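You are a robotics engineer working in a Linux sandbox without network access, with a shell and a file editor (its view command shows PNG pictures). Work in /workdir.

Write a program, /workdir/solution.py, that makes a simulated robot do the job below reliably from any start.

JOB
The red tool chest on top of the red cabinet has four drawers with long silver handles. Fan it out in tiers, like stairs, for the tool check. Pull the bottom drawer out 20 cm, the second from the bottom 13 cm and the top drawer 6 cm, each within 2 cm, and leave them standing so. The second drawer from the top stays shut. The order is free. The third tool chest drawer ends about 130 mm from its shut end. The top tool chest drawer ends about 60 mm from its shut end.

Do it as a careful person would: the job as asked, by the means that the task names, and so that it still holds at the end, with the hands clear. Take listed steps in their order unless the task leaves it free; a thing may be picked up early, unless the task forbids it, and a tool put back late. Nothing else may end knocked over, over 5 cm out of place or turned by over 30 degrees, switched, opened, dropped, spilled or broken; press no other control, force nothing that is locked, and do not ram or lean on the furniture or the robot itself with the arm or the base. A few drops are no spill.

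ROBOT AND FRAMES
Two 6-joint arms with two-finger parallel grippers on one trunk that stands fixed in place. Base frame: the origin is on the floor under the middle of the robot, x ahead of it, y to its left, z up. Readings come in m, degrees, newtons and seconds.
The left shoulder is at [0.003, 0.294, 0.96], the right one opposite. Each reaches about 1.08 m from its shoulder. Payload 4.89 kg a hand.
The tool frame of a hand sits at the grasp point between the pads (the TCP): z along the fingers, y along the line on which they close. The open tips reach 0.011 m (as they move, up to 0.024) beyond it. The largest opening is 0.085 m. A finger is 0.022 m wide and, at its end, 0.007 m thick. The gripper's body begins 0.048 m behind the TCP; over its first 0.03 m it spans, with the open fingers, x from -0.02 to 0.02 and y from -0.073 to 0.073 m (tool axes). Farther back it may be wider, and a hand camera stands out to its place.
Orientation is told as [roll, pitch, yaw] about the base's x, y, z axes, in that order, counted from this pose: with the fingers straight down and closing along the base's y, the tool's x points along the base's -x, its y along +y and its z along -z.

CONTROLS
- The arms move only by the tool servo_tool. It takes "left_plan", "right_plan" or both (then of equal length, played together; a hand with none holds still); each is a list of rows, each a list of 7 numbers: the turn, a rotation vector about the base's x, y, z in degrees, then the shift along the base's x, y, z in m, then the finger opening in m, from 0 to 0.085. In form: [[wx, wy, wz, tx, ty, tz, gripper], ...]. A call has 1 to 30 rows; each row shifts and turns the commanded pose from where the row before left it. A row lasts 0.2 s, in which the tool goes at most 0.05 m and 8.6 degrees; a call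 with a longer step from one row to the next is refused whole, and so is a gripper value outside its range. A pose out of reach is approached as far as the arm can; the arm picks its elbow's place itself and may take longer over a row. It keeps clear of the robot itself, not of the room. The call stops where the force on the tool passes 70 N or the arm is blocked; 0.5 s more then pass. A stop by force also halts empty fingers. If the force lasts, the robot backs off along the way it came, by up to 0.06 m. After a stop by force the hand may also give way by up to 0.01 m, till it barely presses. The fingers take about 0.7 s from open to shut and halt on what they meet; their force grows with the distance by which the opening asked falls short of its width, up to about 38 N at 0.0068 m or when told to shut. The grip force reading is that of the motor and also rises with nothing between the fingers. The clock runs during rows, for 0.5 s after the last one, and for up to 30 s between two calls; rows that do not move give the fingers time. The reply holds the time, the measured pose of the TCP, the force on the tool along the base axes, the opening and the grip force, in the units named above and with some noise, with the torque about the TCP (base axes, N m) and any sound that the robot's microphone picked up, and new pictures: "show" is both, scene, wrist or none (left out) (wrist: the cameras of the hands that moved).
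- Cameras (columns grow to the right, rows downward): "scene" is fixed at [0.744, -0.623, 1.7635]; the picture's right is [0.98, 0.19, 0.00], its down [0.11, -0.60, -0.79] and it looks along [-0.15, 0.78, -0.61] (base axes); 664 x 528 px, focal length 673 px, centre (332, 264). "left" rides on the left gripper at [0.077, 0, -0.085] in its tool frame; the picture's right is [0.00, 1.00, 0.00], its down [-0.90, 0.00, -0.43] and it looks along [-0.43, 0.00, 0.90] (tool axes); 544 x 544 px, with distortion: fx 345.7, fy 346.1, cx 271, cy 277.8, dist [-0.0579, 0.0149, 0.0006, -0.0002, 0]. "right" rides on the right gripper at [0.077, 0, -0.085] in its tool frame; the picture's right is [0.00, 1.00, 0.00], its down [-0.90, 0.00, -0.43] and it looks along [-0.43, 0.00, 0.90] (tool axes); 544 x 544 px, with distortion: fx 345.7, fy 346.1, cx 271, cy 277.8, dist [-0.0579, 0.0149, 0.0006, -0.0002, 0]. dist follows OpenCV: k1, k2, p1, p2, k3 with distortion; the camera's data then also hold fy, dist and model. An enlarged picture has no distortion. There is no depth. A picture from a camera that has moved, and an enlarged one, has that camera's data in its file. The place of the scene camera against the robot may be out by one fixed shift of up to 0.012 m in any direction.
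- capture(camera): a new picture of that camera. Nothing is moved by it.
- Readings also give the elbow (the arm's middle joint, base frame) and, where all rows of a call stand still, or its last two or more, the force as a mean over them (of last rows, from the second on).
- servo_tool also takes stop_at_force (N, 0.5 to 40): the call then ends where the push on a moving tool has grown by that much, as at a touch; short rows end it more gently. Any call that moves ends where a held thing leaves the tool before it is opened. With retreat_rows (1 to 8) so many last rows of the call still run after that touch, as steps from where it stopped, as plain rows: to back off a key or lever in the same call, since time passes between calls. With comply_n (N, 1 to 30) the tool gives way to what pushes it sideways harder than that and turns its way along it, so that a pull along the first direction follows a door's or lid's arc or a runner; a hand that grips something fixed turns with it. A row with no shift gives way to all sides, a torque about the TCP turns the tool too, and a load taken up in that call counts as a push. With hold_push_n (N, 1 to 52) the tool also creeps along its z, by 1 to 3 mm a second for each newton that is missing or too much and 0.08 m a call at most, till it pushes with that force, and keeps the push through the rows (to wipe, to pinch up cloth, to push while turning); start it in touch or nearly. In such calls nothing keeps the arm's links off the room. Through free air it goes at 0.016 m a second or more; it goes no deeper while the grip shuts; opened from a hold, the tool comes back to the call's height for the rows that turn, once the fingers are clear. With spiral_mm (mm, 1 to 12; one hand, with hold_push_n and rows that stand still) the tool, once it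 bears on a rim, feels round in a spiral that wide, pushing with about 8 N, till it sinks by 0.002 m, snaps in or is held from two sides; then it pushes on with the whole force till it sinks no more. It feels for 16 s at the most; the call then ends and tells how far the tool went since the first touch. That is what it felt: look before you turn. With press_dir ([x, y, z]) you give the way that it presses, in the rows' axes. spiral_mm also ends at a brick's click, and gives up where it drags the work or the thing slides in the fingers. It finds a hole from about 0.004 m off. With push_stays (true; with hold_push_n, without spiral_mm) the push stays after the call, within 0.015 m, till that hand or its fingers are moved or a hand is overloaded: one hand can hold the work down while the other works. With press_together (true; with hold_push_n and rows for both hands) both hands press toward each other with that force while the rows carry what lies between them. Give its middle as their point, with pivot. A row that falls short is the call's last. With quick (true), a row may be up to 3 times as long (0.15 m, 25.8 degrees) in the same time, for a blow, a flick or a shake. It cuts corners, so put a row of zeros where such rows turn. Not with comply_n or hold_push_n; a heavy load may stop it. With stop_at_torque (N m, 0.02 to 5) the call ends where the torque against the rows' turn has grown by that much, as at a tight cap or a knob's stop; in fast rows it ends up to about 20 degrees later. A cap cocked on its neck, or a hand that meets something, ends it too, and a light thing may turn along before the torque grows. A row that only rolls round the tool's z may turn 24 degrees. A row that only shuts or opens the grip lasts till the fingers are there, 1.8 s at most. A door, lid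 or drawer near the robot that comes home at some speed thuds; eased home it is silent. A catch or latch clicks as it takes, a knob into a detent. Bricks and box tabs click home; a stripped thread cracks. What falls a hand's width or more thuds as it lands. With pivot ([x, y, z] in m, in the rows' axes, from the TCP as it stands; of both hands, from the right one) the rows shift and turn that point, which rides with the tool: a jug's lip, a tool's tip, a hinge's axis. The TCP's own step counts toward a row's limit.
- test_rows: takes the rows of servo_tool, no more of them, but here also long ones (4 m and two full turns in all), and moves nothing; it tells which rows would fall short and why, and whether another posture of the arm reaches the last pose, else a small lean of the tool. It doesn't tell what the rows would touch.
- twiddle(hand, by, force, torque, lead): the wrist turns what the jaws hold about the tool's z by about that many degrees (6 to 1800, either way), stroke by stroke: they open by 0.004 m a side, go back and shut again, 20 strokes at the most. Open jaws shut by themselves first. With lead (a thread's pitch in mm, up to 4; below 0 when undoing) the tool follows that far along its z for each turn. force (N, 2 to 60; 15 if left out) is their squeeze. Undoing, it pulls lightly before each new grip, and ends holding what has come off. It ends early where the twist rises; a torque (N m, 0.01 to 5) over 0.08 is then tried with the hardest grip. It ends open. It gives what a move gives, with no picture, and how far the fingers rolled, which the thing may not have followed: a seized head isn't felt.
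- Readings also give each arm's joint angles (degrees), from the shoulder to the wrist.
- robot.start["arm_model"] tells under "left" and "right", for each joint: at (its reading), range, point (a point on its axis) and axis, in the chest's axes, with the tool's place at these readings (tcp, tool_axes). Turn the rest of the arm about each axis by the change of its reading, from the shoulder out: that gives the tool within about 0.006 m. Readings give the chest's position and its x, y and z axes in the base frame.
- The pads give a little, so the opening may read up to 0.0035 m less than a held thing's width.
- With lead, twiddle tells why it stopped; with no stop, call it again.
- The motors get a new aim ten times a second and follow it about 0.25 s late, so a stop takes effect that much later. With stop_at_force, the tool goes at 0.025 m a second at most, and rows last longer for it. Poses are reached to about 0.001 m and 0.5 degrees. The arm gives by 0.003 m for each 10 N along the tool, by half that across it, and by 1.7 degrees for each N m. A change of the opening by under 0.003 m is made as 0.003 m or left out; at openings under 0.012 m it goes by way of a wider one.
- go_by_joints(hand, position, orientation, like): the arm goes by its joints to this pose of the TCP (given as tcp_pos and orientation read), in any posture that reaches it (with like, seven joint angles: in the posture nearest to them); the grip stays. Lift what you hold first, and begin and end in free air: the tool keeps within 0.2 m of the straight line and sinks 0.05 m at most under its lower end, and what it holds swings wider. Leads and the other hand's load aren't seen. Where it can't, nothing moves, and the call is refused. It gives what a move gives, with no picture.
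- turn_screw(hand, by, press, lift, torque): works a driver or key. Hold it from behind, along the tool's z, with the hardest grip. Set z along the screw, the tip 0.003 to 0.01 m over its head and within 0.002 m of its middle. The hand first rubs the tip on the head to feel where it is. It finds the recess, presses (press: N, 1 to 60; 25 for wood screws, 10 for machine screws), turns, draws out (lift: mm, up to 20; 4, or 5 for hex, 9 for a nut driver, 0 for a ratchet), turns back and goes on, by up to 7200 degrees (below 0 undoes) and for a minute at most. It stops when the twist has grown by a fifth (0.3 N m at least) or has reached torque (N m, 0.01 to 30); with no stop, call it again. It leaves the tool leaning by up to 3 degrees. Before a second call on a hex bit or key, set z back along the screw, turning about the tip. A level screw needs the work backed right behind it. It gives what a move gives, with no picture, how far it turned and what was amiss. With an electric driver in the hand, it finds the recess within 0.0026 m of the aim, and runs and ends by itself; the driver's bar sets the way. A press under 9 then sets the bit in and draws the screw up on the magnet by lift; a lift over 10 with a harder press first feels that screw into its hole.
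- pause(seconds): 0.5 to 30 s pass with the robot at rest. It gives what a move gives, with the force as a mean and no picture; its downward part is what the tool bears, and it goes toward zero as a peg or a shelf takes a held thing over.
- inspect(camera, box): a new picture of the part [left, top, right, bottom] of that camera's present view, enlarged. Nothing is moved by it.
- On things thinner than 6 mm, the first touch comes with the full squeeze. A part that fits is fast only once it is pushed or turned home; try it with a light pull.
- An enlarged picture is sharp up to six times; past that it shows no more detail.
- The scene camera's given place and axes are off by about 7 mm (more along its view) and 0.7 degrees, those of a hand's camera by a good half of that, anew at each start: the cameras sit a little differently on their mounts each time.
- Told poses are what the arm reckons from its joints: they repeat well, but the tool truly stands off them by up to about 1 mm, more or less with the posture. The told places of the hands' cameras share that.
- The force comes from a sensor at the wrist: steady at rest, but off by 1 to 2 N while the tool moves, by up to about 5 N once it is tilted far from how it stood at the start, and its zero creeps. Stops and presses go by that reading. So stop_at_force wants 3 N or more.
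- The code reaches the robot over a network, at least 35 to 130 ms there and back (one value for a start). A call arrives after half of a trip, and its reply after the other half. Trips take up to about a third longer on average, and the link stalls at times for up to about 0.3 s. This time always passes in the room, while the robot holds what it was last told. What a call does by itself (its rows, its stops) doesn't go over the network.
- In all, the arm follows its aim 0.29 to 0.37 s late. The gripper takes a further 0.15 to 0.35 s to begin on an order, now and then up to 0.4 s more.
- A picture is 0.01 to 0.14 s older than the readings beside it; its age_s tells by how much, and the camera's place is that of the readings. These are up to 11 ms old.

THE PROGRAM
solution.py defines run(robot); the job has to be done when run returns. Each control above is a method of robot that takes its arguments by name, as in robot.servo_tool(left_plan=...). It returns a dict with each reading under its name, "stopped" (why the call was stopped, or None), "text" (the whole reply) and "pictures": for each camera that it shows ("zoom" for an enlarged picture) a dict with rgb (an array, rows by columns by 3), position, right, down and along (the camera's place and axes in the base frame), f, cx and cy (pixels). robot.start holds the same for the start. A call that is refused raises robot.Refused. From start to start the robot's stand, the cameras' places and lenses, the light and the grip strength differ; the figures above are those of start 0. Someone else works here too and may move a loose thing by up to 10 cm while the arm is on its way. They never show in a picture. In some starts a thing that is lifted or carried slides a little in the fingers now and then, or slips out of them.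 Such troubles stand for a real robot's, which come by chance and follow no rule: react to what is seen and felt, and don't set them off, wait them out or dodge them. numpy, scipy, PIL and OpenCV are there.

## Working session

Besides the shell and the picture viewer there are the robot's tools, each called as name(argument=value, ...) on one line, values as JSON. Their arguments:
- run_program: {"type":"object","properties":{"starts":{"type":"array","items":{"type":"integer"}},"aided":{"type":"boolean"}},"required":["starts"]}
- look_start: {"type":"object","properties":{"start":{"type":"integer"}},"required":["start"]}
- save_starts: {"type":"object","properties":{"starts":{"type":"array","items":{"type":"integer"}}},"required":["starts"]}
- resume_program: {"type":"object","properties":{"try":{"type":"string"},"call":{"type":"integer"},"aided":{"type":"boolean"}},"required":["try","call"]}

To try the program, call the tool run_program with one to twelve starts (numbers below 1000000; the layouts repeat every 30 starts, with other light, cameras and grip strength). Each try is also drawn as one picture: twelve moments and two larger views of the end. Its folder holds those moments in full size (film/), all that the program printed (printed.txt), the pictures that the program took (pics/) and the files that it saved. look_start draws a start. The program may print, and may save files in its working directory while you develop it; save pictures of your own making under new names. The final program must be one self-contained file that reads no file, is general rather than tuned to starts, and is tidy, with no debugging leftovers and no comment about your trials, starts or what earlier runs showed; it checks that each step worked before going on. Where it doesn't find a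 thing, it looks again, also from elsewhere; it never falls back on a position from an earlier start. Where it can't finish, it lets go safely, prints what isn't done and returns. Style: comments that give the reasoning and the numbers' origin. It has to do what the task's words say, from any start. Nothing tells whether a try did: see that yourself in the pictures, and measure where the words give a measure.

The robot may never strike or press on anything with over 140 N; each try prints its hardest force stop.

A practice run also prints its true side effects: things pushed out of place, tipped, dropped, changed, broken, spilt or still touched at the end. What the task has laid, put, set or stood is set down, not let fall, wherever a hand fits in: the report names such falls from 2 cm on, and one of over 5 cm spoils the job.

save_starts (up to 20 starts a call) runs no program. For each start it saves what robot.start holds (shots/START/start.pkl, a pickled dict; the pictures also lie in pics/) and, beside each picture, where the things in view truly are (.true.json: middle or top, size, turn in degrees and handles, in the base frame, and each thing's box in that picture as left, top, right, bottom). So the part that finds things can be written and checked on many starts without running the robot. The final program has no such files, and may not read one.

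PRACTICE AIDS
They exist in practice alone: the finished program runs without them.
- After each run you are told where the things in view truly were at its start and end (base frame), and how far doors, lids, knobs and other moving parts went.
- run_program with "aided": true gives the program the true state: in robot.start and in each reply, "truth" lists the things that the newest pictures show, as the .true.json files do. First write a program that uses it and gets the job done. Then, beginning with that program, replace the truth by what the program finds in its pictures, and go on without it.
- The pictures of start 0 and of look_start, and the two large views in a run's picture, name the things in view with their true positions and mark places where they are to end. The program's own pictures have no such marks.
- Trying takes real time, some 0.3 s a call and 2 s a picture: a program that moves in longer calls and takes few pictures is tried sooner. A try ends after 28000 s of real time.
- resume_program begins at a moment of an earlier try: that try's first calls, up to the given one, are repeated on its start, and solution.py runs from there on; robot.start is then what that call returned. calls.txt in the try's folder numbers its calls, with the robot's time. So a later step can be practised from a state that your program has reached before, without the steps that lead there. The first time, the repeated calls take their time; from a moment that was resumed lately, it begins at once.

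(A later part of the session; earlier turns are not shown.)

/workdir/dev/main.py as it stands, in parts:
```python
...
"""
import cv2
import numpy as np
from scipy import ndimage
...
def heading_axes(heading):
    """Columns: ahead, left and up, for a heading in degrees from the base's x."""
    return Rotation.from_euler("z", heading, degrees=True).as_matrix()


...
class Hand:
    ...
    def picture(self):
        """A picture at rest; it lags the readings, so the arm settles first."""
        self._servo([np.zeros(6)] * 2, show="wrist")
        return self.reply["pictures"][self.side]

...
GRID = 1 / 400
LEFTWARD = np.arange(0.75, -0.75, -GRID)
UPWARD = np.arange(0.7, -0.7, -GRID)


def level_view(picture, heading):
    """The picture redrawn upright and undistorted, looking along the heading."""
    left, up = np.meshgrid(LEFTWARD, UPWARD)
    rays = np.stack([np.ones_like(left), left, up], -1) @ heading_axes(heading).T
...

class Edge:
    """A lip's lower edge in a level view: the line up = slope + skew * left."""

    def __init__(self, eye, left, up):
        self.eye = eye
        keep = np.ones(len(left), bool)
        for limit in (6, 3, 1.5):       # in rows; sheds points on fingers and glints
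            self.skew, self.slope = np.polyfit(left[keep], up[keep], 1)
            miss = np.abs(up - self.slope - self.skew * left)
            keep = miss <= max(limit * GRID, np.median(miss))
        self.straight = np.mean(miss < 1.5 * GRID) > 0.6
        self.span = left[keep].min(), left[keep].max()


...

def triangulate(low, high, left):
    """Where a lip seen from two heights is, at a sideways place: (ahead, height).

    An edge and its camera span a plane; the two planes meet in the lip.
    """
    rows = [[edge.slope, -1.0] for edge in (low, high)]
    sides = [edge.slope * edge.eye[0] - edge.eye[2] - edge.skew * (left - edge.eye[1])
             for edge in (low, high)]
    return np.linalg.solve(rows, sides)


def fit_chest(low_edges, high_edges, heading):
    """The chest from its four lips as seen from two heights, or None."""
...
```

run_program(starts=[0,1,3,7,12,13,14,21,24,29], aided=true)

```text
start 0: the program ran to its end; ended at 117 s after 66 calls; force stops 0; side effects: none; picture: runs/007_start0/film.png
truly, at the start (base frame, m): bottom tool chest drawer middle [1.022, 0.0, 0.959], slid to 0.0 (shut 0.0, open 0.215); third tool chest drawer middle [1.026, 0.0, 1.041], slid to 0.0 (shut 0.0, open 0.215); top tool chest drawer middle [1.026, 0.0, 1.18], slid to 0.0 (shut 0.0, open 0.215)
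truly, at the end (base frame, m): bottom tool chest drawer middle [0.823, 0.0, 0.959], slid to 0.1991 (shut 0.0, open 0.215); third tool chest drawer middle [0.9, 0.0, 1.041], slid to 0.1259 (shut 0.0, open 0.215); top tool chest drawer middle [0.967, 0.0, 1.18], slid to 0.0585 (shut 0.0, open 0.215); spanner middle [0.891, -0.1, 0.939], turned -84.0 degrees; hex key set middle [0.964, 0.1, 1.04], turned -78.0 degrees; second tool chest drawer middle [1.026, 0.0, 1.111], slid to 0.0 (shut 0.0, open 0.215)
truly, parts that move: bottom tool chest drawer slides from 0 (shut) to 215 (open) mm: 0 at the start, 0 to 199.1 on the way, 199.1 at the end; third tool chest drawer slides from 0 (shut) to 215 (open) mm: 0 at the start, 0 to 125.9 on the way, 125.9 at the end; top tool chest drawer slides from 0 (shut) to 215 (open) mm: 0 at the start, 0 to 58.5 on the way, 58.5 at the end; second tool chest drawer slides from 0 (shut) to 215 (open) mm: 0 at the start, 0 to 0 on the way, 0 at the end
True [30.5, -5.7, 0.0, 110.9, 15.3, -95.1, -90.1] 7.1
{'bottom': 0.1991, 'third': 0.1259, 'top': 0.0585, 'second': 0.0, 'spanner': None, 'hex': None}

start 1: the program ran to its end; ended at 117 s after 67 calls; force stops 0; side effects: none; picture: runs/007_start1/film.png
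truly, at the start (base frame, m): bottom tool chest drawer middle [0.922, 0.0, 0.959], slid to 0.0 (shut 0.0, open 0.215); third tool chest drawer middle [0.926, 0.0, 1.041], slid to 0.0 (shut 0.0, open 0.215); top tool chest drawer middle [0.926, 0.0, 1.18], slid to 0.0 (shut 0.0, open 0.215)
truly, at the end (base frame, m): bottom tool chest drawer middle [0.724, 0.0, 0.959], slid to 0.1987 (shut 0.0, open 0.215); third tool chest drawer middle [0.798, 0.0, 1.041], slid to 0.1276 (shut 0.0, open 0.215); top tool chest drawer middle [0.867, 0.0, 1.18], slid to 0.0588 (shut 0.0, open 0.215); spanner middle [0.791, -0.1, 0.939], turned -84.0 degrees; hex key set middle [0.862, 0.1, 1.04], turned -78.0 degrees; second tool chest drawer middle [0.926, 0.0, 1.111], slid to 0.0 (shut 0.0, open 0.215)
truly, parts that move: bottom tool chest drawer slides from 0 (shut) to 215 (open) mm: 0 at the start, 0 to 198.7 on the way, 198.7 at the end; third tool chest drawer slides from 0 (shut) to 215 (open) mm: 0 at the start, 0 to 127.6 on the way, 127.6 at the end; top tool chest drawer slides from 0 (shut) to 215 (open) mm: 0 at the start, 0 to 58.8 on the way, 58.8 at the end; second tool chest drawer slides from 0 (shut) to 215 (open) mm: 0 at the start, 0 to 0 on the way, 0 at the end
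True [30.5, -5.7, 0.0, 110.9, 15.0, -95.0, -90.0] 7.0
{'bottom': 0.1987, 'third': 0.1276, 'top': 0.0588, 'second': 0.0, 'spanner': None, 'hex': None}

start 3: the program ran to its end; ended at 115 s after 67 calls; force stops 0; side effects: none; picture: runs/007_start3/film.png
truly, at the start (base frame, m): bottom tool chest drawer middle [1.022, 0.0, 0.959], slid to 0.0 (shut 0.0, open 0.215); third tool chest drawer middle [1.026, 0.0, 1.041], slid to 0.0 (shut 0.0, open 0.215); top tool chest drawer middle [1.026, 0.0, 1.18], slid to 0.0 (shut 0.0, open 0.215)
truly, at the end (base frame, m): bottom tool chest drawer middle [0.824, 0.0, 0.959], slid to 0.1985 (shut 0.0, open 0.215); third tool chest drawer middle [0.897, 0.0, 1.041], slid to 0.1284 (shut 0.0, open 0.215); top tool chest drawer middle [0.967, 0.0, 1.18], slid to 0.0588 (shut 0.0, open 0.215); spanner middle [0.892, -0.1, 0.939], turned -84.0 degrees; hex key set middle [0.962, 0.1, 1.04], turned -78.0 degrees; second tool chest drawer middle [1.026, 0.0, 1.111], slid to 0.0 (shut 0.0, open 0.215)
truly, parts that move: bottom tool chest drawer slides from 0 (shut) to 215 (open) mm: 0 at the start, 0 to 198.5 on the way, 198.5 at the end; third tool chest drawer slides from 0 (shut) to 215 (open) mm: 0 at the start, 0 to 128.4 on the way, 128.4 at the end; top tool chest drawer slides from 0 (shut) to 215 (open) mm: 0 at the start, 0 to 58.8 on the way, 58.8 at the end; second tool chest drawer slides from 0 (shut) to 215 (open) mm: 0 at the start, 0 to 0 on the way, 0 at the end
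True [30.5, -5.7, 0.0, 111.1, 15.5, -95.0, -89.9] 7.0
{'bottom': 0.1985, 'third': 0.1284, 'top': 0.0588, 'second': 0.0, 'spanner': None, 'hex': None}

start 7: the program ran to its end; ended at 117 s after 67 calls; force stops 0; side effects: none; picture: runs/007_start7/film.png
truly, at the start (base frame, m): bottom tool chest drawer middle [0.922, 0.0, 0.959], slid to 0.0 (shut 0.0, open 0.215); third tool chest drawer middle [0.926, 0.0, 1.041], slid to 0.0 (shut 0.0, open 0.215); top tool chest drawer middle [0.926, 0.0, 1.18], slid to 0.0 (shut 0.0, open 0.215)
truly, at the end (base frame, m): bottom tool chest drawer middle [0.724, 0.0, 0.959], slid to 0.1987 (shut 0.0, open 0.215); third tool chest drawer middle [0.799, 0.0, 1.041], slid to 0.1271 (shut 0.0, open 0.215); top tool chest drawer middle [0.867, 0.0, 1.18], slid to 0.0586 (shut 0.0, open 0.215); spanner middle [0.791, -0.1, 0.939], turned -84.0 degrees; hex key set middle [0.863, 0.1, 1.04], turned -78.0 degrees; second tool chest drawer middle [0.926, 0.0, 1.111], slid to 0.0 (shut 0.0, open 0.215)
truly, parts that move: bottom tool chest drawer slides from 0 (shut) to 215 (open) mm: 0 at the start, 0 to 198.7 on the way, 198.7 at the end; third tool chest drawer slides from 0 (shut) to 215 (open) mm: 0 at the start, 0 to 127.1 on the way, 127.1 at the end; top tool chest drawer slides from 0 (shut) to 215 (open) mm: 0 at the start, 0 to 58.6 on the way, 58.6 at the end; second tool chest drawer slides from 0 (shut) to 215 (open) mm: 0 at the start, 0 to 0 on the way, 0 at the end
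True [30.3, -5.7, 0.0, 111.0, 15.3, -94.5, -89.9] 7.0
{'bottom': 0.1987, 'third': 0.1271, 'top': 0.0586, 'second': 0.0, 'spanner': None, 'hex': None}

start 12: the program ran to its end; ended at 122 s after 67 calls; force stops 0; side effects: none; picture: runs/007_start12/film.png
truly, at the start (base frame, m): bottom tool chest drawer middle [1.022, 0.0, 0.959], slid to 0.0 (shut 0.0, open 0.215); third tool chest drawer middle [1.026, 0.0, 1.041], slid to 0.0 (shut 0.0, open 0.215); top tool chest drawer middle [1.026, 0.0, 1.18], slid to 0.0 (shut 0.0, open 0.215)
truly, at the end (base frame, m): bottom tool chest drawer middle [0.824, 0.0, 0.959], slid to 0.1983 (shut 0.0, open 0.215); third tool chest drawer middle [0.898, 0.0, 1.041], slid to 0.1276 (shut 0.0, open 0.215); top tool chest drawer middle [0.967, 0.0, 1.18], slid to 0.0585 (shut 0.0, open 0.215); spanner middle [0.892, -0.1, 0.939], turned -84.0 degrees; hex key set middle [0.962, 0.1, 1.04], turned -78.0 degrees; second tool chest drawer middle [1.026, 0.0, 1.111], slid to 0.0 (shut 0.0, open 0.215)
truly, parts that move: bottom tool chest drawer slides from 0 (shut) to 215 (open) mm: 0 at the start, 0 to 198.3 on the way, 198.3 at the end; third tool chest drawer slides from 0 (shut) to 215 (open) mm: 0 at the start, 0 to 127.6 on the way, 127.6 at the end; top tool chest drawer slides from 0 (shut) to 215 (open) mm: 0 at the start, 0 to 58.5 on the way, 58.5 at the end; second tool chest drawer slides from 0 (shut) to 215 (open) mm: 0 at the start, 0 to 0 on the way, 0 at the end
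True [30.6, -5.7, 0.0, 111.0, 15.3, -95.1, -90.1] 7.2
{'bottom': 0.1983, 'third': 0.1276, 'top': 0.0585, 'second': 0.0, 'spanner': None, 'hex': None}

start 13: the program ran to its end; ended at 116 s after 67 calls; force stops 0; side effects: none; picture: runs/007_start13/film.png
truly, at the start (base frame, m): bottom tool chest drawer middle [0.922, 0.0, 0.959], slid to 0.0 (shut 0.0, open 0.215); third tool chest drawer middle [0.926, 0.0, 1.041], slid to 0.0 (shut 0.0, open 0.215); top tool chest drawer middle [0.926, 0.0, 1.18], slid to 0.0 (shut 0.0, open 0.215)
truly, at the end (base frame, m): bottom tool chest drawer middle [0.724, 0.0, 0.959], slid to 0.1985 (shut 0.0, open 0.215); third tool chest drawer middle [0.799, 0.0, 1.041], slid to 0.1267 (shut 0.0, open 0.215); top tool chest drawer middle [0.868, 0.0, 1.18], slid to 0.0582 (shut 0.0, open 0.215); spanner middle [0.791, -0.1, 0.939], turned -84.0 degrees; hex key set middle [0.863, 0.1, 1.04], turned -78.0 degrees; second tool chest drawer middle [0.926, 0.0, 1.111], slid to 0.0 (shut 0.0, open 0.215)
truly, parts that move: bottom tool chest drawer slides from 0 (shut) to 215 (open) mm: 0 at the start, 0 to 198.5 on the way, 198.5 at the end; third tool chest drawer slides from 0 (shut) to 215 (open) mm: 0 at the start, 0 to 126.7 on the way, 126.7 at the end; top tool chest drawer slides from 0 (shut) to 215 (open) mm: 0 at the start, 0 to 58.2 on the way, 58.2 at the end; second tool chest drawer slides from 0 (shut) to 215 (open) mm: 0 at the start, 0 to 0 on the way, 0 at the end
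True [30.5, -5.7, 0.0, 110.8, 14.9, -94.9, -89.9] 7.0
{'bottom': 0.1985, 'third': 0.1267, 'top': 0.0582, 'second': 0.0, 'spanner': None, 'hex': None}

start 14: the program ran to its end; ended at 116 s after 67 calls; force stops 0; side effects: none; picture: runs/007_start14/film.png
truly, at the start (base frame, m): bottom tool chest drawer middle [0.972, 0.0, 0.959], slid to 0.0 (shut 0.0, open 0.215); third tool chest drawer middle [0.976, 0.0, 1.041], slid to 0.0 (shut 0.0, open 0.215); top tool chest drawer middle [0.976, 0.0, 1.18], slid to 0.0 (shut 0.0, open 0.215)
truly, at the end (base frame, m): bottom tool chest drawer middle [0.774, 0.0, 0.959], slid to 0.1984 (shut 0.0, open 0.215); third tool chest drawer middle [0.849, 0.0, 1.041], slid to 0.1267 (shut 0.0, open 0.215); top tool chest drawer middle [0.917, 0.0, 1.18], slid to 0.0587 (shut 0.0, open 0.215); spanner middle [0.842, -0.1, 0.939], turned -84.0 degrees; hex key set middle [0.913, 0.1, 1.04], turned -78.0 degrees; second tool chest drawer middle [0.976, 0.0, 1.111], slid to 0.0 (shut 0.0, open 0.215)
truly, parts that move: bottom tool chest drawer slides from 0 (shut) to 215 (open) mm: 0 at the start, 0 to 198.4 on the way, 198.4 at the end; third tool chest drawer slides from 0 (shut) to 215 (open) mm: 0 at the start, 0 to 126.7 on the way, 126.7 at the end; top tool chest drawer slides from 0 (shut) to 215 (open) mm: 0 at the start, 0 to 58.7 on the way, 58.7 at the end; second tool chest drawer slides from 0 (shut) to 215 (open) mm: 0 at the start, 0 to 0 on the way, 0 at the end
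True [30.4, -5.7, 0.0, 110.9, 15.1, -94.9, -89.8] 7.1
{'bottom': 0.1984, 'third': 0.1267, 'top': 0.0587, 'second': 0.0, 'spanner': None, 'hex': None}

start 21: the program ran to its end; ended at 114 s after 67 calls; force stops 0; side effects: none; picture: runs/007_start21/film.png
truly, at the start (base frame, m): bottom tool chest drawer middle [1.022, 0.0, 0.959], slid to 0.0 (shut 0.0, open 0.215); third tool chest drawer middle [1.026, 0.0, 1.041], slid to 0.0 (shut 0.0, open 0.215); top tool chest drawer middle [1.026, 0.0, 1.18], slid to 0.0 (shut 0.0, open 0.215)
truly, at the end (base frame, m): bottom tool chest drawer middle [0.823, 0.0, 0.959], slid to 0.1991 (shut 0.0, open 0.215); third tool chest drawer middle [0.898, 0.0, 1.041], slid to 0.1275 (shut 0.0, open 0.215); top tool chest drawer middle [0.967, 0.0, 1.18], slid to 0.0584 (shut 0.0, open 0.215); spanner middle [0.891, -0.1, 0.939], turned -84.0 degrees; hex key set middle [0.962, 0.1, 1.04], turned -78.0 degrees; second tool chest drawer middle [1.026, 0.0, 1.111], slid to 0.0 (shut 0.0, open 0.215)
truly, parts that move: bottom tool chest drawer slides from 0 (shut) to 215 (open) mm: 0 at the start, 0 to 199.1 on the way, 199.1 at the end; third tool chest drawer slides from 0 (shut) to 215 (open) mm: 0 at the start, 0 to 127.5 on the way, 127.5 at the end; top tool chest drawer slides from 0 (shut) to 215 (open) mm: 0 at the start, 0 to 58.4 on the way, 58.4 at the end; second tool chest drawer slides from 0 (shut) to 215 (open) mm: 0 at the start, 0 to 0 on the way, 0 at the end
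True [30.5, -5.8, 0.0, 111.1, 15.5, -94.9, -89.9] 7.0
{'bottom': 0.1991, 'third': 0.1275, 'top': 0.0584, 'second': 0.0, 'spanner': None, 'hex': None}

start 24: the program ran to its end; ended at 120 s after 67 calls; force stops 0; side effects: none; picture: runs/007_start24/film.png
truly, at the start (base frame, m): bottom tool chest drawer middle [0.922, 0.0, 0.959], slid to 0.0 (shut 0.0, open 0.215); third tool chest drawer middle [0.926, 0.0, 1.041], slid to 0.0 (shut 0.0, open 0.215); top tool chest drawer middle [0.926, 0.0, 1.18], slid to 0.0 (shut 0.0, open 0.215)
truly, at the end (base frame, m): bottom tool chest drawer middle [0.724, 0.0, 0.959], slid to 0.1979 (shut 0.0, open 0.215); third tool chest drawer middle [0.798, 0.0, 1.041], slid to 0.1274 (shut 0.0, open 0.215); top tool chest drawer middle [0.867, 0.0, 1.18], slid to 0.0592 (shut 0.0, open 0.215); spanner middle [0.792, -0.1, 0.939], turned -84.0 degrees; hex key set middle [0.863, 0.1, 1.04], turned -78.0 degrees; second tool chest drawer middle [0.926, 0.0, 1.111], slid to 0.0 (shut 0.0, open 0.215)
truly, parts that move: bottom tool chest drawer slides from 0 (shut) to 215 (open) mm: 0 at the start, 0 to 197.9 on the way, 197.9 at the end; third tool chest drawer slides from 0 (shut) to 215 (open) mm: 0 at the start, 0 to 127.4 on the way, 127.4 at the end; top tool chest drawer slides from 0 (shut) to 215 (open) mm: 0 at the start, 0 to 59.2 on the way, 59.2 at the end; second tool chest drawer slides from 0 (shut) to 215 (open) mm: 0 at the start, 0 to 0 on the way, 0 at the end
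True [30.5, -5.7, 0.0, 110.9, 15.2, -95.1, -89.8] 7.1
{'bottom': 0.1979, 'third': 0.1274, 'top': 0.0592, 'second': 0.0, 'spanner': None, 'hex': None}

start 29: the program ran to its end; ended at 117 s after 67 calls; force stops 0; side effects: none; picture: runs/007_start29/film.png
truly, at the start (base frame, m): bottom tool chest drawer middle [0.972, 0.0, 0.959], slid to 0.0 (shut 0.0, open 0.215); third tool chest drawer middle [0.976, 0.0, 1.041], slid to 0.0 (shut 0.0, open 0.215); top tool chest drawer middle [0.976, 0.0, 1.18], slid to 0.0 (shut 0.0, open 0.215)
truly, at the end (base frame, m): bottom tool chest drawer middle [0.774, 0.0, 0.959], slid to 0.1981 (shut 0.0, open 0.215); third tool chest drawer middle [0.848, 0.0, 1.041], slid to 0.128 (shut 0.0, open 0.215); top tool chest drawer middle [0.917, 0.0, 1.18], slid to 0.0584 (shut 0.0, open 0.215); spanner middle [0.842, -0.1, 0.939], turned -84.0 degrees; hex key set middle [0.912, 0.1, 1.04], turned -78.0 degrees; second tool chest drawer middle [0.976, 0.0, 1.111], slid to 0.0 (shut 0.0, open 0.215)
truly, parts that move: bottom tool chest drawer slides from 0 (shut) to 215 (open) mm: 0 at the start, 0 to 198.1 on the way, 198.1 at the end; third tool chest drawer slides from 0 (shut) to 215 (open) mm: 0 at the start, 0 to 128 on the way, 128 at the end; top tool chest drawer slides from 0 (shut) to 215 (open) mm: 0 at the start, 0 to 58.4 on the way, 58.4 at the end; second tool chest drawer slides from 0 (shut) to 215 (open) mm: 0 at the start, 0 to 0 on the way, 0 at the end
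True [30.3, -5.8, 0.0, 111.0, 15.2, -94.7, -90.1] 7.0
{'bottom': 0.1981, 'third': 0.128, 'top': 0.0584, 'second': 0.0, 'spanner': None, 'hex': None}
```

```bash
cd /workdir/dev; cat > t3.py <<'EOF'
import pickle,glob,numpy as np,cv2
import main as M
fs=sorted(glob.glob('../runs/007_*/e4.pkl'))
rows=[]
for f in fs:
    D=pickle.load(open(f,'rb'))
    ps=D['survey']+[p for k in (2,4,6,7) for p in D['lip'][k][2]]
    rows.append(np.hstack([cv2.resize(M.level_view(p,0).astype(np.uint8)[:, (0 if j<2 else 180):],None,fx=.4,fy=.33,interpolation=cv2.INTER_AREA) for j,p in enumerate(ps)]))
    st=[]
    for p in D['survey']:
        v=cv2.blur(M.level_view(p,0),(7,3));e=p['position'];d=D['X']-e[0]
        for i in range(4):
            z=.984+.0697*i
            cols=np.flatnonzero(np.abs(e[1]+M.LEFTWARD*d)<.2)
            R=lambda z:int((M.UPWARD[0]-(z-e[2])/d)/M.GRID)
            a=v[R(z+.012),cols];b=v[R(z-.012),cols]
            ra=(a[:,1]+a[:,2])/2/a[:,0];rb=(b[:,1]+b[:,2])/2/b[:,0]
            st.append([*np.percentile(ra,[2,50]),*np.percentile(rb,[50,98]),np.percentile(a[:,1],2),np.percentile(b[:,1],98),np.percentile(a[:,1]/b[:,1],2)])
    st=np.array(st)
    print(f,round(D['survey'][0]['f']),'lip ratio',st[:,0].min().round(2),st[:,1].max().round(2),'paint ratio',st[:,2].min().round(2),st[:,3].max().round(2),'lipG',st[:,4].min().round(),'paintG',st[:,5].max().round(),'contrast',st[:,6].min().round(1))
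cv2.imwrite('../pics/t3.png',np.vstack(rows)[...,::-1])
EOF
python3 t3.py
```

```text
../runs/007_start0/e4.pkl 346 lip ratio 1.0 1.19 paint ratio 0.3 1.21 lipG 110.0 paintG 108.0 contrast 1.1
../runs/007_start1/e4.pkl 346 lip ratio 0.72 0.98 paint ratio 0.19 1.04 lipG 26.0 paintG 98.0 contrast 0.6
../runs/007_start12/e4.pkl 346 lip ratio 0.83 0.95 paint ratio 0.24 0.93 lipG 98.0 paintG 97.0 contrast 1.0
../runs/007_start13/e4.pkl 346 lip ratio 0.73 1.02 paint ratio 0.19 1.05 lipG 17.0 paintG 98.0 contrast 0.5
../runs/007_start14/e4.pkl 346 lip ratio 0.98 1.15 paint ratio 0.25 1.19 lipG 48.0 paintG 90.0 contrast 0.6
../runs/007_start21/e4.pkl 346 lip ratio 0.83 1.04 paint ratio 0.27 1.05 lipG 31.0 paintG 102.0 contrast 1.1
../runs/007_start24/e4.pkl 346 lip ratio 0.87 1.1 paint ratio 0.23 1.18 lipG 36.0 paintG 104.0 contrast 0.8
../runs/007_start29/e4.pkl 346 lip ratio 0.7 0.95 paint ratio 0.21 0.93 lipG 31.0 paintG 94.0 contrast 0.9
../runs/007_start3/e4.pkl 346 lip ratio 0.75 0.89 paint ratio 0.2 0.91 lipG 92.0 paintG 103.0 contrast 0.9
../runs/007_start7/e4.pkl 346 lip ratio 0.76 1.03 paint ratio 0.2 1.05 lipG 25.0 paintG 104.0 contrast 0.7
```

View /workdir/pics/t3.png

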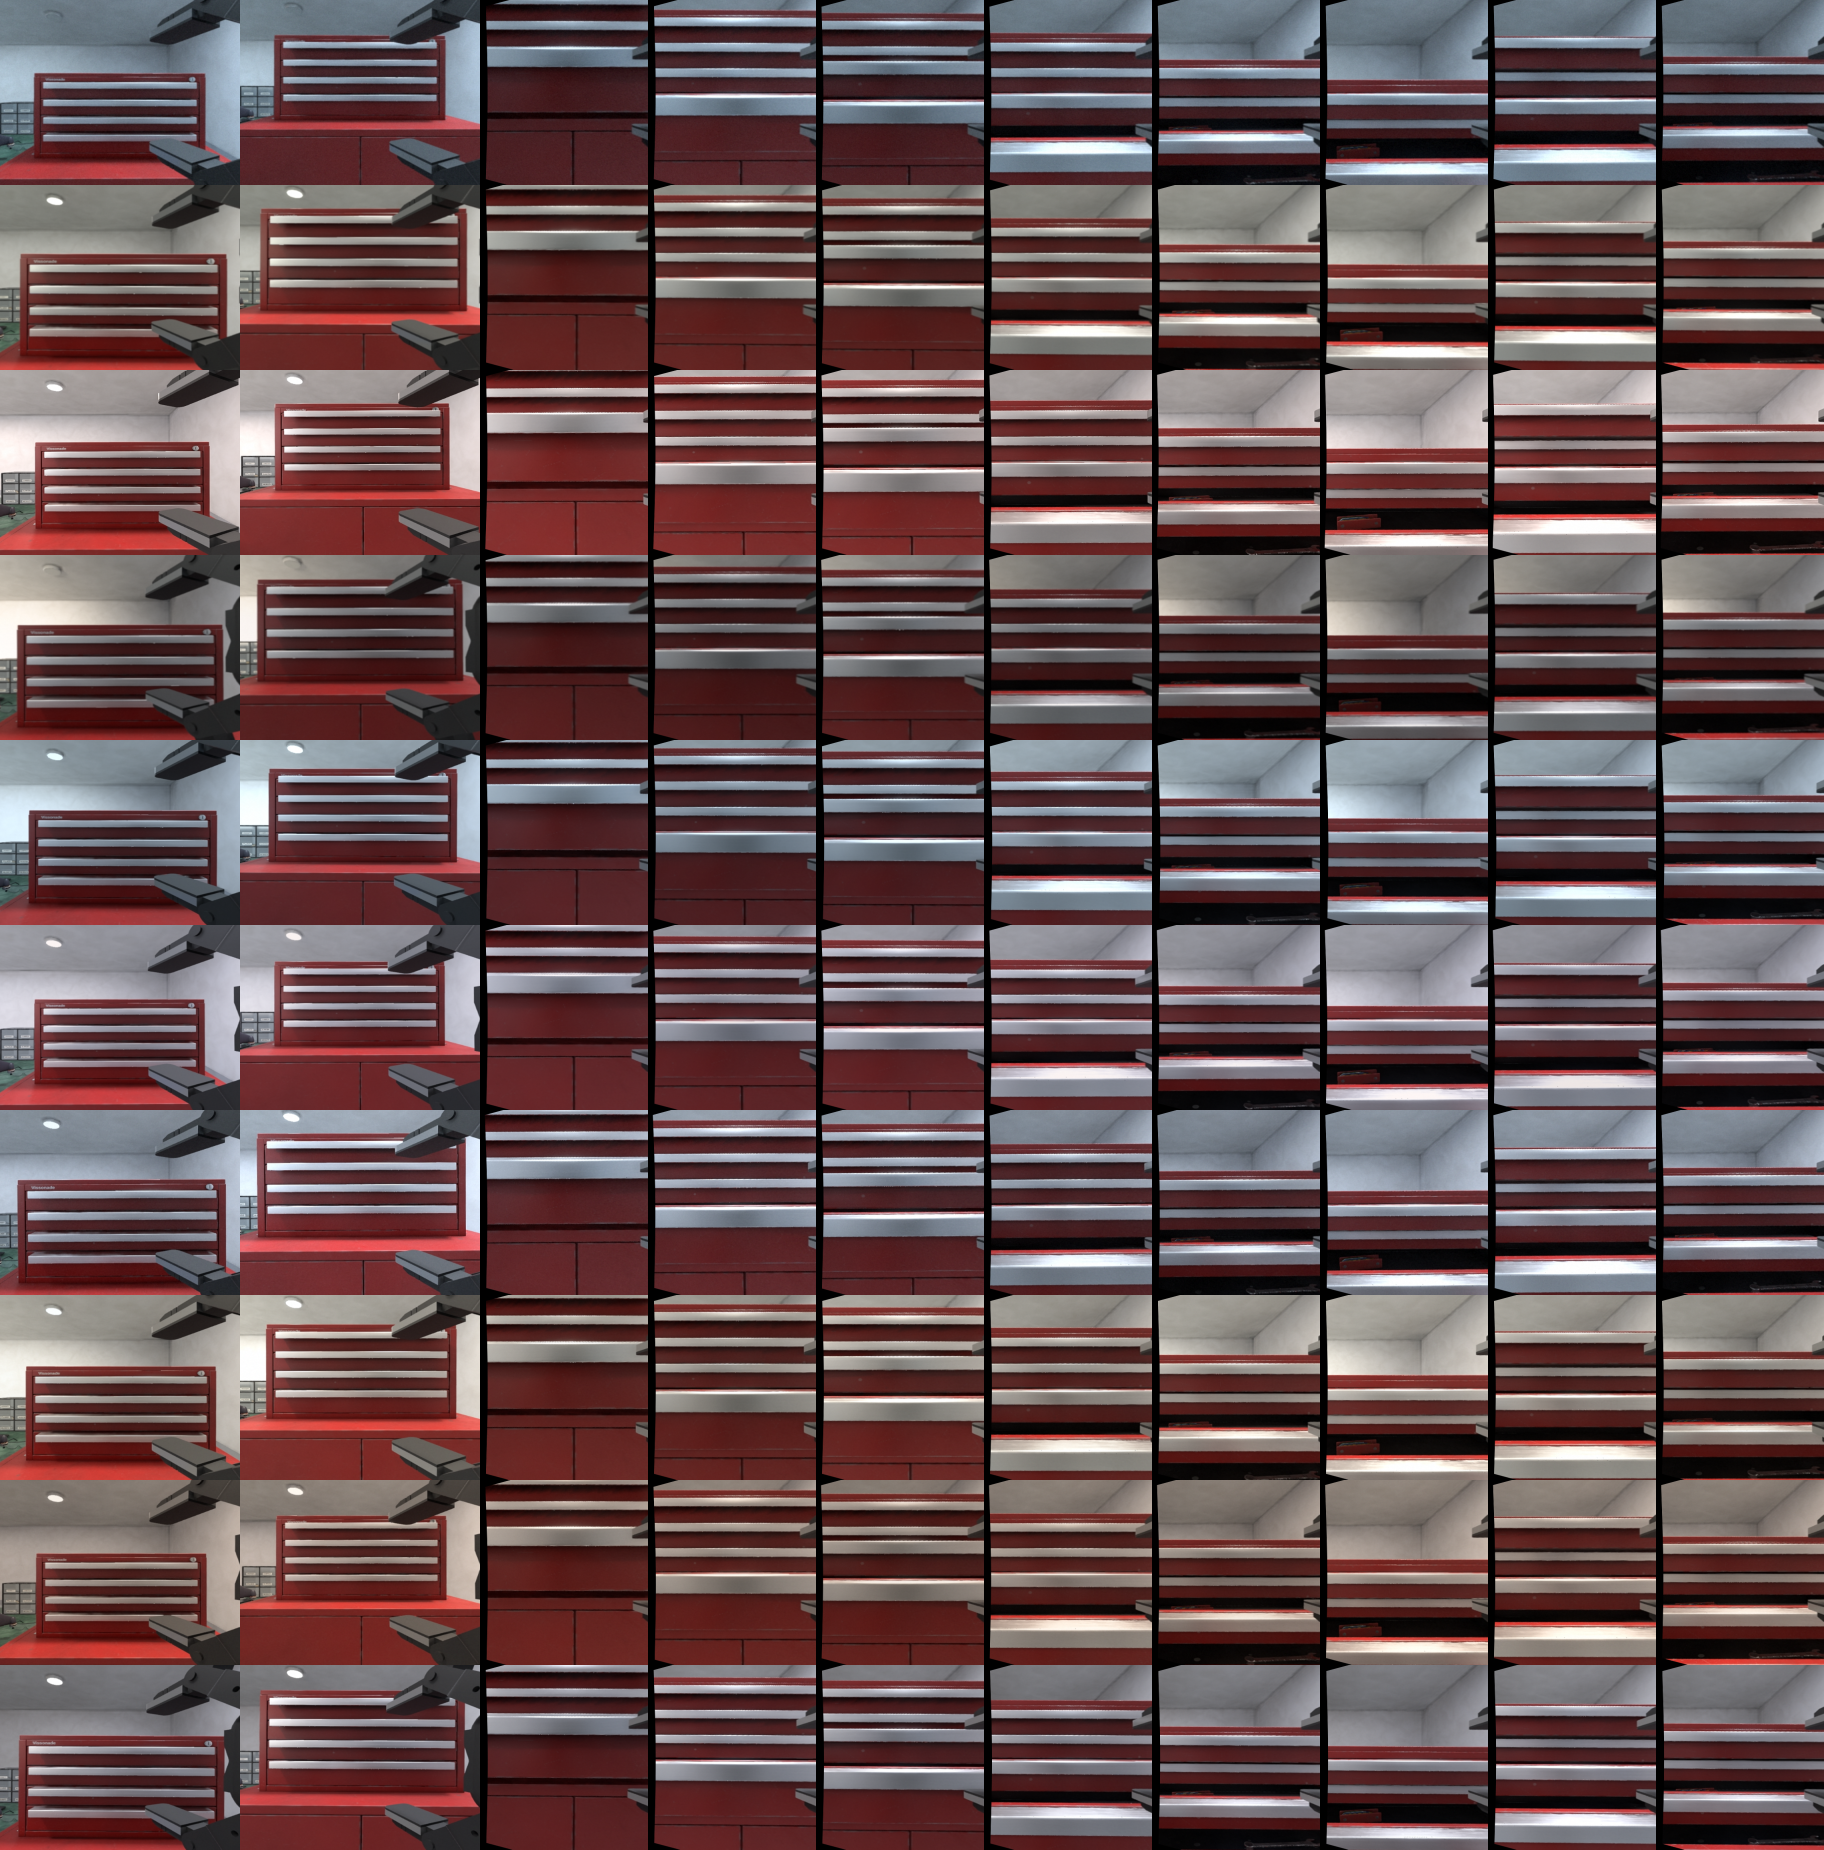

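```bash
cd /workdir/dev; python3 - <<'EOF'
s=open('main.py').read()
i=s.index('class Edge:');j=s.index('def triangulate')
s=s[:i]+'''def edge_points(view):
    """Points (left, up) on the lower edges of silver stripes that lie on red.

    The lower edge is the one to measure: the upper one runs into the plate,
    which is silver too. All tests are ratios, so they hold in any light.
    """
    view = cv2.blur(view, (7, 3))       # against grain
    red, green = view[..., 0], view[..., 1]
    fall = np.maximum(-np.gradient(green, axis=0), 0)
    steepest = (fall > 1) & (fall == ndimage.maximum_filter1d(fall, 9, axis=0))
    steepest[:10] = steepest[-10:] = False
    rows, columns = np.nonzero(steepest)

    # Five rows up is past the blur and still on a lip that is 1.3 m away. Green
    # over red is near 1 on the metal and 0.2 to 0.6 on the paint, and the metal
    # is two to five times as bright in green.
    above, below = (rows - 5, columns), (rows + 7, columns)
    metal = (green[above] > 0.6 * red[above]) & (green[above] > 1.7 * green[below])
    paint = red > 1.35 * green + 3
    # The wall over the chest is grey on red as well, but has no paint above it.
    paint_higher_up = np.cumsum(red > 1.6 * green + 10, axis=0)[above] > 1
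    keep = metal & paint[below] & paint_higher_up
    rows, columns = rows[keep], columns[keep]

    # The centroid of the fall places the edge to a fraction of a row.
    window = np.arange(-4, 5)
    weight = fall[rows[:, None] + window, columns[:, None]] ** 2
    rows = rows + weight @ window / weight.sum(1)
    return LEFTWARD[columns], UPWARD[0] - rows * GRID


def lip_edges(picture, heading):
    """The long, nearly level lines among a picture's edge points, from the bottom up."""
    left, up = edge_points(level_view(picture, heading))
    eye = picture["position"] @ heading_axes(heading)
    skews = np.arange(-0.2, 0.2, GRID)      # enough for a chest turned by 25 degrees
    bins = np.arange(-1.0, 1.0, GRID)
    edges = []
    while True:
        votes = np.array([np.histogram(up - skew * left, bins)[0] for skew in skews])
        votes = votes[:, :-1] + votes[:, 1:]
        best, place = np.unravel_index(votes.argmax(), votes.shape)
        if votes[best, place] < 110:        # 15 degrees: longer than a finger's edge
            return sorted(edges, key=lambda edge: edge.slope)
        skew, slope = skews[best], bins[place + 1]
        for _ in range(2):
            on_line = np.abs(up - slope - skew * left) < 1.5 * GRID
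            skew, slope = np.polyfit(left[on_line], up[on_line], 1)
        edges.append(Edge(eye, slope, skew, (left[on_line].min(), left[on_line].max())))
        others = np.abs(up - slope - skew * left) > 6 * GRID
        left, up = left[others], up[others]


'''+s[j:]
s=s.replace('''UPWARD = np.arange(0.7, -0.7, -GRID)
''','''UPWARD = np.arange(0.7, -0.7, -GRID)

# A lip's lower edge in such a view: the line up = slope + skew * left over a span
# of left, seen from the eye (ahead, left, up, in the heading's axes).
Edge = namedtuple("Edge", "eye slope skew span")
''').replace('import cv2\n','from collections import namedtuple\n\nimport cv2\n',1)
open('main.py','w').write(s)
EOF
cat > t4.py <<'EOF'
import pickle,glob,sys,time,numpy as np,cv2
import main as M
np.set_printoptions(precision=4,suppress=True,linewidth=200)
rng=np.random.default_rng(0)
def degrade(p,mode):
    im=p['rgb'].astype(np.float32)
    if mode=='dark': im=im*.5+rng.normal(0,5,im.shape)
    if mode=='blue': im=cv2.GaussianBlur(im*[.82,1,1.15],(0,0),1.2)+rng.normal(0,4,im.shape)
    if mode=='warm': im=cv2.GaussianBlur(im*[1.2,1,.8],(0,0),1.2)+rng.normal(0,4,im.shape)
    if mode=='bright': im=255*(im/255*1.4)**.8+rng.normal(0,4,im.shape)
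    return {**p,'rgb':np.clip(im,0,255).astype(np.uint8)}
for mode in sys.argv[1:]:
  print(mode)
  for f in sorted(glob.glob('../runs/007_*/e4.pkl')):
    D=pickle.load(open(f,'rb'))
    hi,lo=[M.lip_edges(degrade(p,mode),0) for p in D['survey']]
    c=M.fit_chest(lo,hi,0)
    if c is None: print(f,'FAIL',len(lo),len(hi));continue
    res=[];ref=None
    for i,now,ps in D['lip']:
        L,H=[M.lip_edges(degrade(p,mode),c.heading) for p in ps]
        left=(c.origin@M.heading_axes(c.heading))[1]
        cand=[M.triangulate(a,b,left) for a in L for b in H if a.slope>b.slope]
        cand=[(x,z) for x,z in cand if abs(z-c.heights[i])<.008 and -.02<c.seen_shut-x<.235]
        if len(cand)!=1: res.append('n=%d'%len(cand));continue
        if ref is None: ref=cand[0][0]
        res.append('%+.1f(%+.1f)'%((ref-cand[0][0]-now)*1000,(cand[0][1]-c.heights[i])*1000))
    print(f[12:-7],((c.origin-[D['X'],0,0])[:2]*1000).round(1),round(c.heading,2),((c.heights-.984-.0697*np.arange(4))*1000).round(1),*res)
EOF
time python3 t4.py none dark blue warm bright
```

```text
none
start0 [-3.   2.6] 0.49 [2.3 2.3 2.4 2.3] +0.0(+0.3) -2.1(+0.2) -2.4(-0.5) -0.1(+0.3) -0.8(+0.3) -1.0(+0.4) -1.0(+0.5) -1.9(+0.2)
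start1 [ 3.1 -4.3] -0.27 [3.  3.1 3.2 3.6] +0.0(+0.3) +0.2(+0.4) -1.0(+0.6) +0.8(+0.3) +0.2(+0.9) -1.7(+0.1) +0.6(+0.3) +1.1(+0.3)
start12 [-9.4 -3.9] -0.11 [5.7 6.  6.  5.9] +0.0(-0.4) +2.1(-0.5) +0.8(-0.9) +2.1(-0.7) n=2 +2.9(-0.6) +0.9(-0.6) +2.7(-0.5)
start13 [3.9 3.4] 0.13 [1.6 1.4 1.5 1.8] +0.0(+0.3) +1.6(+0.2) -0.3(+0.9) +0.1(+0.5) -0.9(+1.2) -0.0(+0.1) +1.4(+0.3) +1.1(+0.3)
start14 [-3.6 -5.3] -0.15 [5.5 5.4 5.4 5.4] +0.0(+0.1) +1.0(+0.2) +0.1(-0.6) +2.2(+0.2) +1.4(+0.1) +0.4(+0.3) +0.4(+0.2) +1.2(+0.2)
start21 [1.3 2.3] 0.52 [-0.8 -0.8 -0.8 -0.8] +0.0(+0.5) +2.1(+0.5) +0.4(+0.5) +2.0(+0.4) +0.8(+0.8) +0.3(+0.5) +2.0(+0.7) -0.6(+0.5)
start24 [ 1.  -2.6] 0.41 [0.  0.5 0.6 0.6] +0.0(-0.9) +2.8(-0.4) -1.0(-1.2) +1.7(-0.8) +1.2(-1.2) +1.0(-0.7) +2.3(-1.0) +0.4(-1.1)
start29 [-9.   0.4] -0.06 [1.5 1.7 1.6 1.4] +0.0(-0.1) -0.9(+0.0) -0.9(-0.9) -1.9(-0.3) +0.5(-0.5) +1.2(+0.1) -0.5(-0.1) +0.6(-0.1)
start3 [ 4.6 -0.5] 0.05 [2.8 2.9 3.2 3.3] +0.0(+0.3) -1.1(+0.8) -1.6(+0.5) +0.7(+0.7) +0.4(+0.8) +1.3(+0.3) +0.6(+0.4) +0.8(+0.3)
start7 [ 6.4 -1.3] -0.23 [-1.4 -1.4 -1.5 -1.5] +0.0(+0.8) -0.6(+0.8) -1.4(+0.4) -0.3(+1.1) +1.0(+0.8) -2.0(+1.1) -0.0(+1.1) -0.0(+0.9)
dark
start0 [-2.8  2.7] 0.48 [2.3 2.2 2.4 2.3] +0.0(+0.3) -2.0(+0.2) -2.6(-0.5) -0.2(+0.3) -1.1(+0.3) -1.1(+0.4) -1.1(+0.5) -2.2(+0.2)
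start1 [ 3.  -4.2] -0.27 [3.  3.1 3.2 3.6] +0.0(+0.3) +0.0(+0.5) -1.2(+0.6) +0.8(+0.3) +0.1(+0.9) -1.7(+0.1) +0.4(+0.3) +1.1(+0.3)
start12 [-9.5 -3.9] -0.12 [5.7 6.  6.  5.9] +0.0(-0.4) +2.1(-0.5) +0.8(-0.9) +2.1(-0.7) n=2 +3.0(-0.6) +1.0(-0.6) +2.6(-0.5)
start13 [3.9 3.1] 0.17 [1.6 1.4 1.5 1.8] +0.0(+0.3) +1.7(+0.2) -0.2(+0.9) +0.4(+0.5) -1.0(+1.2) +0.2(+0.0) +1.6(+0.3) +1.4(+0.3)
start14 [-3.5 -5.7] -0.1 [5.5 5.4 5.4 5.3] +0.0(+0.1) +1.1(+0.2) +0.2(-0.6) +2.4(+0.2) +1.6(+0.1) +0.5(+0.3) +0.5(+0.3) +1.1(+0.2)
start21 [1.3 2.1] 0.51 [-0.8 -0.8 -0.8 -0.8] +0.0(+0.5) +2.3(+0.5) +0.4(+0.5) +2.1(+0.4) +0.8(+0.8) +0.3(+0.5) +2.1(+0.7) -0.6(+0.5)
start24 [ 0.9 -2.4] 0.4 [0.  0.5 0.6 0.6] +0.0(-0.9) +2.7(-0.4) -1.0(-1.2) +1.6(-0.8) +1.1(-1.2) +0.9(-0.7) +2.2(-1.0) +0.4(-1.1)
start29 [-8.9  0.3] -0.05 [1.5 1.8 1.6 1.4] +0.0(-0.1) -0.9(+0.1) -1.0(-0.9) -1.9(-0.3) +0.5(-0.5) +1.2(+0.1) -0.5(-0.1) +0.5(-0.1)
start3 [ 4.6 -0.5] 0.08 [2.8 2.9 3.2 3.3] +0.0(+0.3) -1.0(+0.7) -1.5(+0.5) +0.6(+0.7) +0.5(+0.8) +1.3(+0.3) +0.7(+0.4) +0.8(+0.3)
start7 [ 6.4 -1.4] -0.23 [-1.4 -1.4 -1.5 -1.5] +0.0(+0.8) -0.8(+0.8) -1.4(+0.4) -0.3(+1.1) +1.0(+0.8) -2.0(+1.0) +0.0(+1.1) -0.1(+0.9)
blue
../runs/007_start0/e4.pkl FAIL 1 3
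start1 [  2.9 -23.1] -0.21 [3.  3.1 3.2 3.6] +0.0(+0.3) +0.4(+0.4) -0.9(+0.6) +0.9(+0.3) +0.5(+0.8) -1.7(+0.1) +0.8(+0.3) +0.9(+0.2)
start12 [ -9.3 -11.9] -0.1 [5.8 6.1 6.1 6. ] +0.0(-0.5) +2.2(-0.5) +1.0(-1.0) +2.2(-0.7) n=2 +3.1(-0.6) +1.0(-0.6) +2.7(-0.6)
start13 [  3.9 -16.7] 0.08 [1.7 1.5 1.6 1.9] +0.0(+0.3) +1.9(+0.1) +0.1(+0.9) +0.3(+0.5) -0.7(+1.2) +0.2(-0.0) +1.7(+0.2) +1.4(+0.3)
start14 [ -4.1 -45. ] -0.1 [5.5 5.4 5.3 5.3] +0.0(-0.0) +1.9(+0.1) +0.9(-0.7) +3.5(+0.1) n=0 +1.2(+0.2) +0.8(+0.2) n=0
start21 [  1.3 -13.6] 0.5 [-0.7 -0.7 -0.7 -0.8] +0.0(+0.4) +2.0(+0.4) +0.4(+0.4) +1.8(+0.3) +0.8(+0.8) +0.2(+0.5) +2.0(+0.7) -0.7(+0.5)
start24 [  0.8 -26.1] 0.41 [0.2 0.8 0.8 0.7] +0.0(-0.9) +2.9(-0.4) -0.7(-1.3) +1.8(-0.9) +1.4(-1.3) +1.1(-0.6) +2.8(-0.9) +0.6(-1.1)
start29 [-9.   0.7] -0.07 [1.6 1.8 1.7 1.4] +0.0(-0.1) -0.9(+0.0) -1.0(-1.0) -2.0(-0.4) +0.5(-0.5) +1.2(+0.1) -0.5(-0.1) +0.8(-0.1)
start3 [ 4.6 -0.6] 0.06 [2.8 3.  3.3 3.3] +0.0(+0.3) -1.2(+0.7) -1.7(+0.4) +0.7(+0.6) +0.3(+0.7) +1.3(+0.3) +0.6(+0.4) +0.7(+0.3)
start7 [ 6.4 -1.3] -0.26 [-1.3 -1.4 -1.5 -1.4] +0.0(+0.8) -0.5(+0.8) -1.4(+0.4) -0.2(+1.0) +0.9(+0.8) -1.9(+1.0) +0.1(+1.0) -0.1(+0.9)
warm
start0 [-3.   2.7] 0.5 [2.4 2.3 2.5 2.4] +0.0(+0.2) -2.1(+0.2) -2.4(-0.5) -0.1(+0.3) -0.8(+0.3) -0.9(+0.3) -1.0(+0.4) -1.7(+0.2)
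start1 [ 3.1 -4.1] -0.27 [3.  3.2 3.3 3.7] +0.0(+0.3) -0.1(+0.4) -1.1(+0.6) +0.7(+0.3) +0.0(+0.9) -1.8(+0.0) +0.5(+0.2) +1.0(+0.3)
start12 [-9.4 -3.3] -0.1 [5.7 6.  6.  6. ] +0.0(-0.5) +2.1(-0.5) +0.9(-0.9) +2.1(-0.7) n=2 +2.9(-0.6) +1.0(-0.7) +2.7(-0.6)
start13 [3.9 3.4] 0.14 [1.7 1.5 1.5 1.9] +0.0(+0.3) +1.6(+0.1) -0.2(+0.9) +0.1(+0.4) -1.0(+1.2) -0.1(+0.0) +1.4(+0.2) +1.1(+0.3)
start14 [-3.6 -5.7] -0.14 [5.6 5.5 5.4 5.4] +0.0(+0.1) +1.0(+0.1) +0.2(-0.7) +2.2(+0.2) +1.4(+0.0) +0.4(+0.3) +0.5(+0.2) +1.2(+0.2)
start21 [1.2 3. ] 0.51 [-0.7 -0.8 -0.8 -0.8] +0.0(+0.5) +2.0(+0.5) +0.3(+0.4) +2.0(+0.4) +0.8(+0.8) +0.3(+0.5) +2.0(+0.7) -0.6(+0.5)
start24 [ 0.9 -2.4] 0.39 [0.1 0.5 0.7 0.6] +0.0(-0.9) +2.8(-0.5) -0.9(-1.3) +1.8(-0.8) +1.1(-1.2) +1.0(-0.7) +2.3(-1.1) +0.4(-1.1)
start29 [-9.   0.7] -0.04 [1.5 1.8 1.7 1.4] +0.0(-0.1) -0.9(+0.0) -1.0(-1.0) -1.9(-0.3) +0.4(-0.5) +1.2(+0.1) -0.5(-0.1) +0.6(-0.1)
start3 [4.5 0. ] 0.09 [2.8 3.  3.3 3.3] +0.0(+0.3) -1.1(+0.8) -1.6(+0.4) +0.7(+0.6) +0.4(+0.7) +1.2(+0.3) +0.6(+0.4) +0.8(+0.3)
start7 [ 6.5 -1.4] -0.24 [-1.3 -1.4 -1.4 -1.4] +0.0(+0.8) -0.5(+0.8) -1.4(+0.4) -0.3(+1.0) +0.9(+0.8) -2.0(+1.1) +0.0(+1.1) -0.1(+0.9)
bright
start0 [-2.9  2.8] 0.53 [2.2 2.1 2.3 2.2] +0.0(+0.3) -2.0(+0.2) -2.3(-0.4) -0.0(+0.3) -0.8(+0.3) -1.0(+0.4) -0.9(+0.5) -1.8(+0.3)
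start1 [ 3.2 -4.4] -0.31 [2.8 3.  3.1 3.5] +0.0(+0.3) +0.3(+0.5) -1.1(+0.7) +0.8(+0.4) +0.2(+1.0) -1.8(+0.1) +0.6(+0.3) +1.1(+0.3)
start12 [-9.3 -4.2] -0.19 [5.6 5.9 5.9 5.9] +0.0(-0.4) +2.0(-0.4) +0.8(-0.8) +2.1(-0.6) n=2 +2.9(-0.6) +0.8(-0.6) +2.6(-0.5)
start13 [4.1 3. ] 0.14 [1.5 1.3 1.3 1.7] +0.0(+0.3) +1.7(+0.2) -0.3(+1.0) +0.1(+0.5) -1.0(+1.3) -0.1(+0.1) +1.4(+0.3) +1.1(+0.3)
start14 [-3.5 -5.7] -0.16 [5.4 5.4 5.3 5.2] +0.0(+0.1) +1.0(+0.2) +0.1(-0.6) +2.3(+0.2) +1.3(+0.1) +0.4(+0.3) +0.4(+0.3) +1.3(+0.2)
start21 [1.5 2.3] 0.47 [-0.9 -1.  -0.9 -1. ] +0.0(+0.5) +2.1(+0.5) +0.4(+0.6) +2.0(+0.4) +0.8(+0.9) +0.3(+0.6) +2.0(+0.8) -0.6(+0.6)
start24 [ 1.3 -3.1] 0.34 [-0.   0.4  0.5  0.5] +0.0(-0.9) +2.8(-0.4) -0.9(-1.2) +1.8(-0.8) +1.2(-1.2) +1.0(-0.7) +2.4(-1.0) +0.5(-1.1)
start29 [-8.8  0.4] -0.1 [1.4 1.7 1.5 1.3] +0.0(-0.0) -0.8(+0.1) -0.9(-0.9) -1.9(-0.3) +0.5(-0.5) +1.2(+0.1) -0.5(-0.1) +0.6(-0.1)
start3 [ 4.6 -0.5] 0.05 [2.7 2.8 3.1 3.2] +0.0(+0.4) -1.1(+0.8) -1.6(+0.5) +0.9(+0.7) +0.4(+0.8) +1.3(+0.3) +0.7(+0.4) +0.8(+0.4)
start7 [ 6.6 -1.1] -0.3 [-1.5 -1.5 -1.6 -1.6] +0.0(+0.8) -0.6(+0.8) -1.4(+0.5) -0.2(+1.1) +0.9(+0.8) -2.0(+1.1) -0.1(+1.1) -0.1(+0.9)
real	0m45.953s
user	0m41.524s
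sys	0m6.285s
```

```bash
cd /workdir/dev; cat > t5.py <<'EOF'
import pickle,numpy as np,cv2
import main as M
D=pickle.load(open('../runs/007_start12/e4.pkl','rb'))
i,now,ps=D['lip'][4]
out=[];EE=[]
for p in ps:
    E=M.lip_edges(p,0);EE.append(E)
    v=M.level_view(p,0).astype(np.uint8).copy()
    for e in E:
        pts=[(int((M.LEFTWARD[0]-l)/M.GRID),int(round((M.UPWARD[0]-e.slope-e.skew*l)/M.GRID))) for l in e.span];cv2.line(v,*pts,(0,255,0))
    out.append(v);print([round(e.slope,3) for e in E])
for a in EE[0]:
    for b in EE[1]:
        if a.slope>b.slope:
            x,z=M.triangulate(a,b,0)
            if abs(z-1.06)<.015: print(a.slope,b.slope,D['X']-x,z)
cv2.imwrite('../pics/t5.png',np.hstack(out)[...,::-1])
EOF
python3 t5.py
```

```text
[np.float64(-0.222), np.float64(0.16), np.float64(0.301), np.float64(0.499)]
[np.float64(-0.61), np.float64(-0.107), np.float64(0.131), np.float64(0.329)]
0.15950319736773594 -0.10730315896998442 0.13771527331452005 1.0587808311294467
0.3006393186633286 -0.10730315896998442 0.21489433056880447 1.0670623877791567
0.49876846233072203 -0.6099680340705423 0.3078189023834039 1.0498757710215667
0.49876846233072203 -0.10730315896998442 0.26300948398340374 1.0722252957348686
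```

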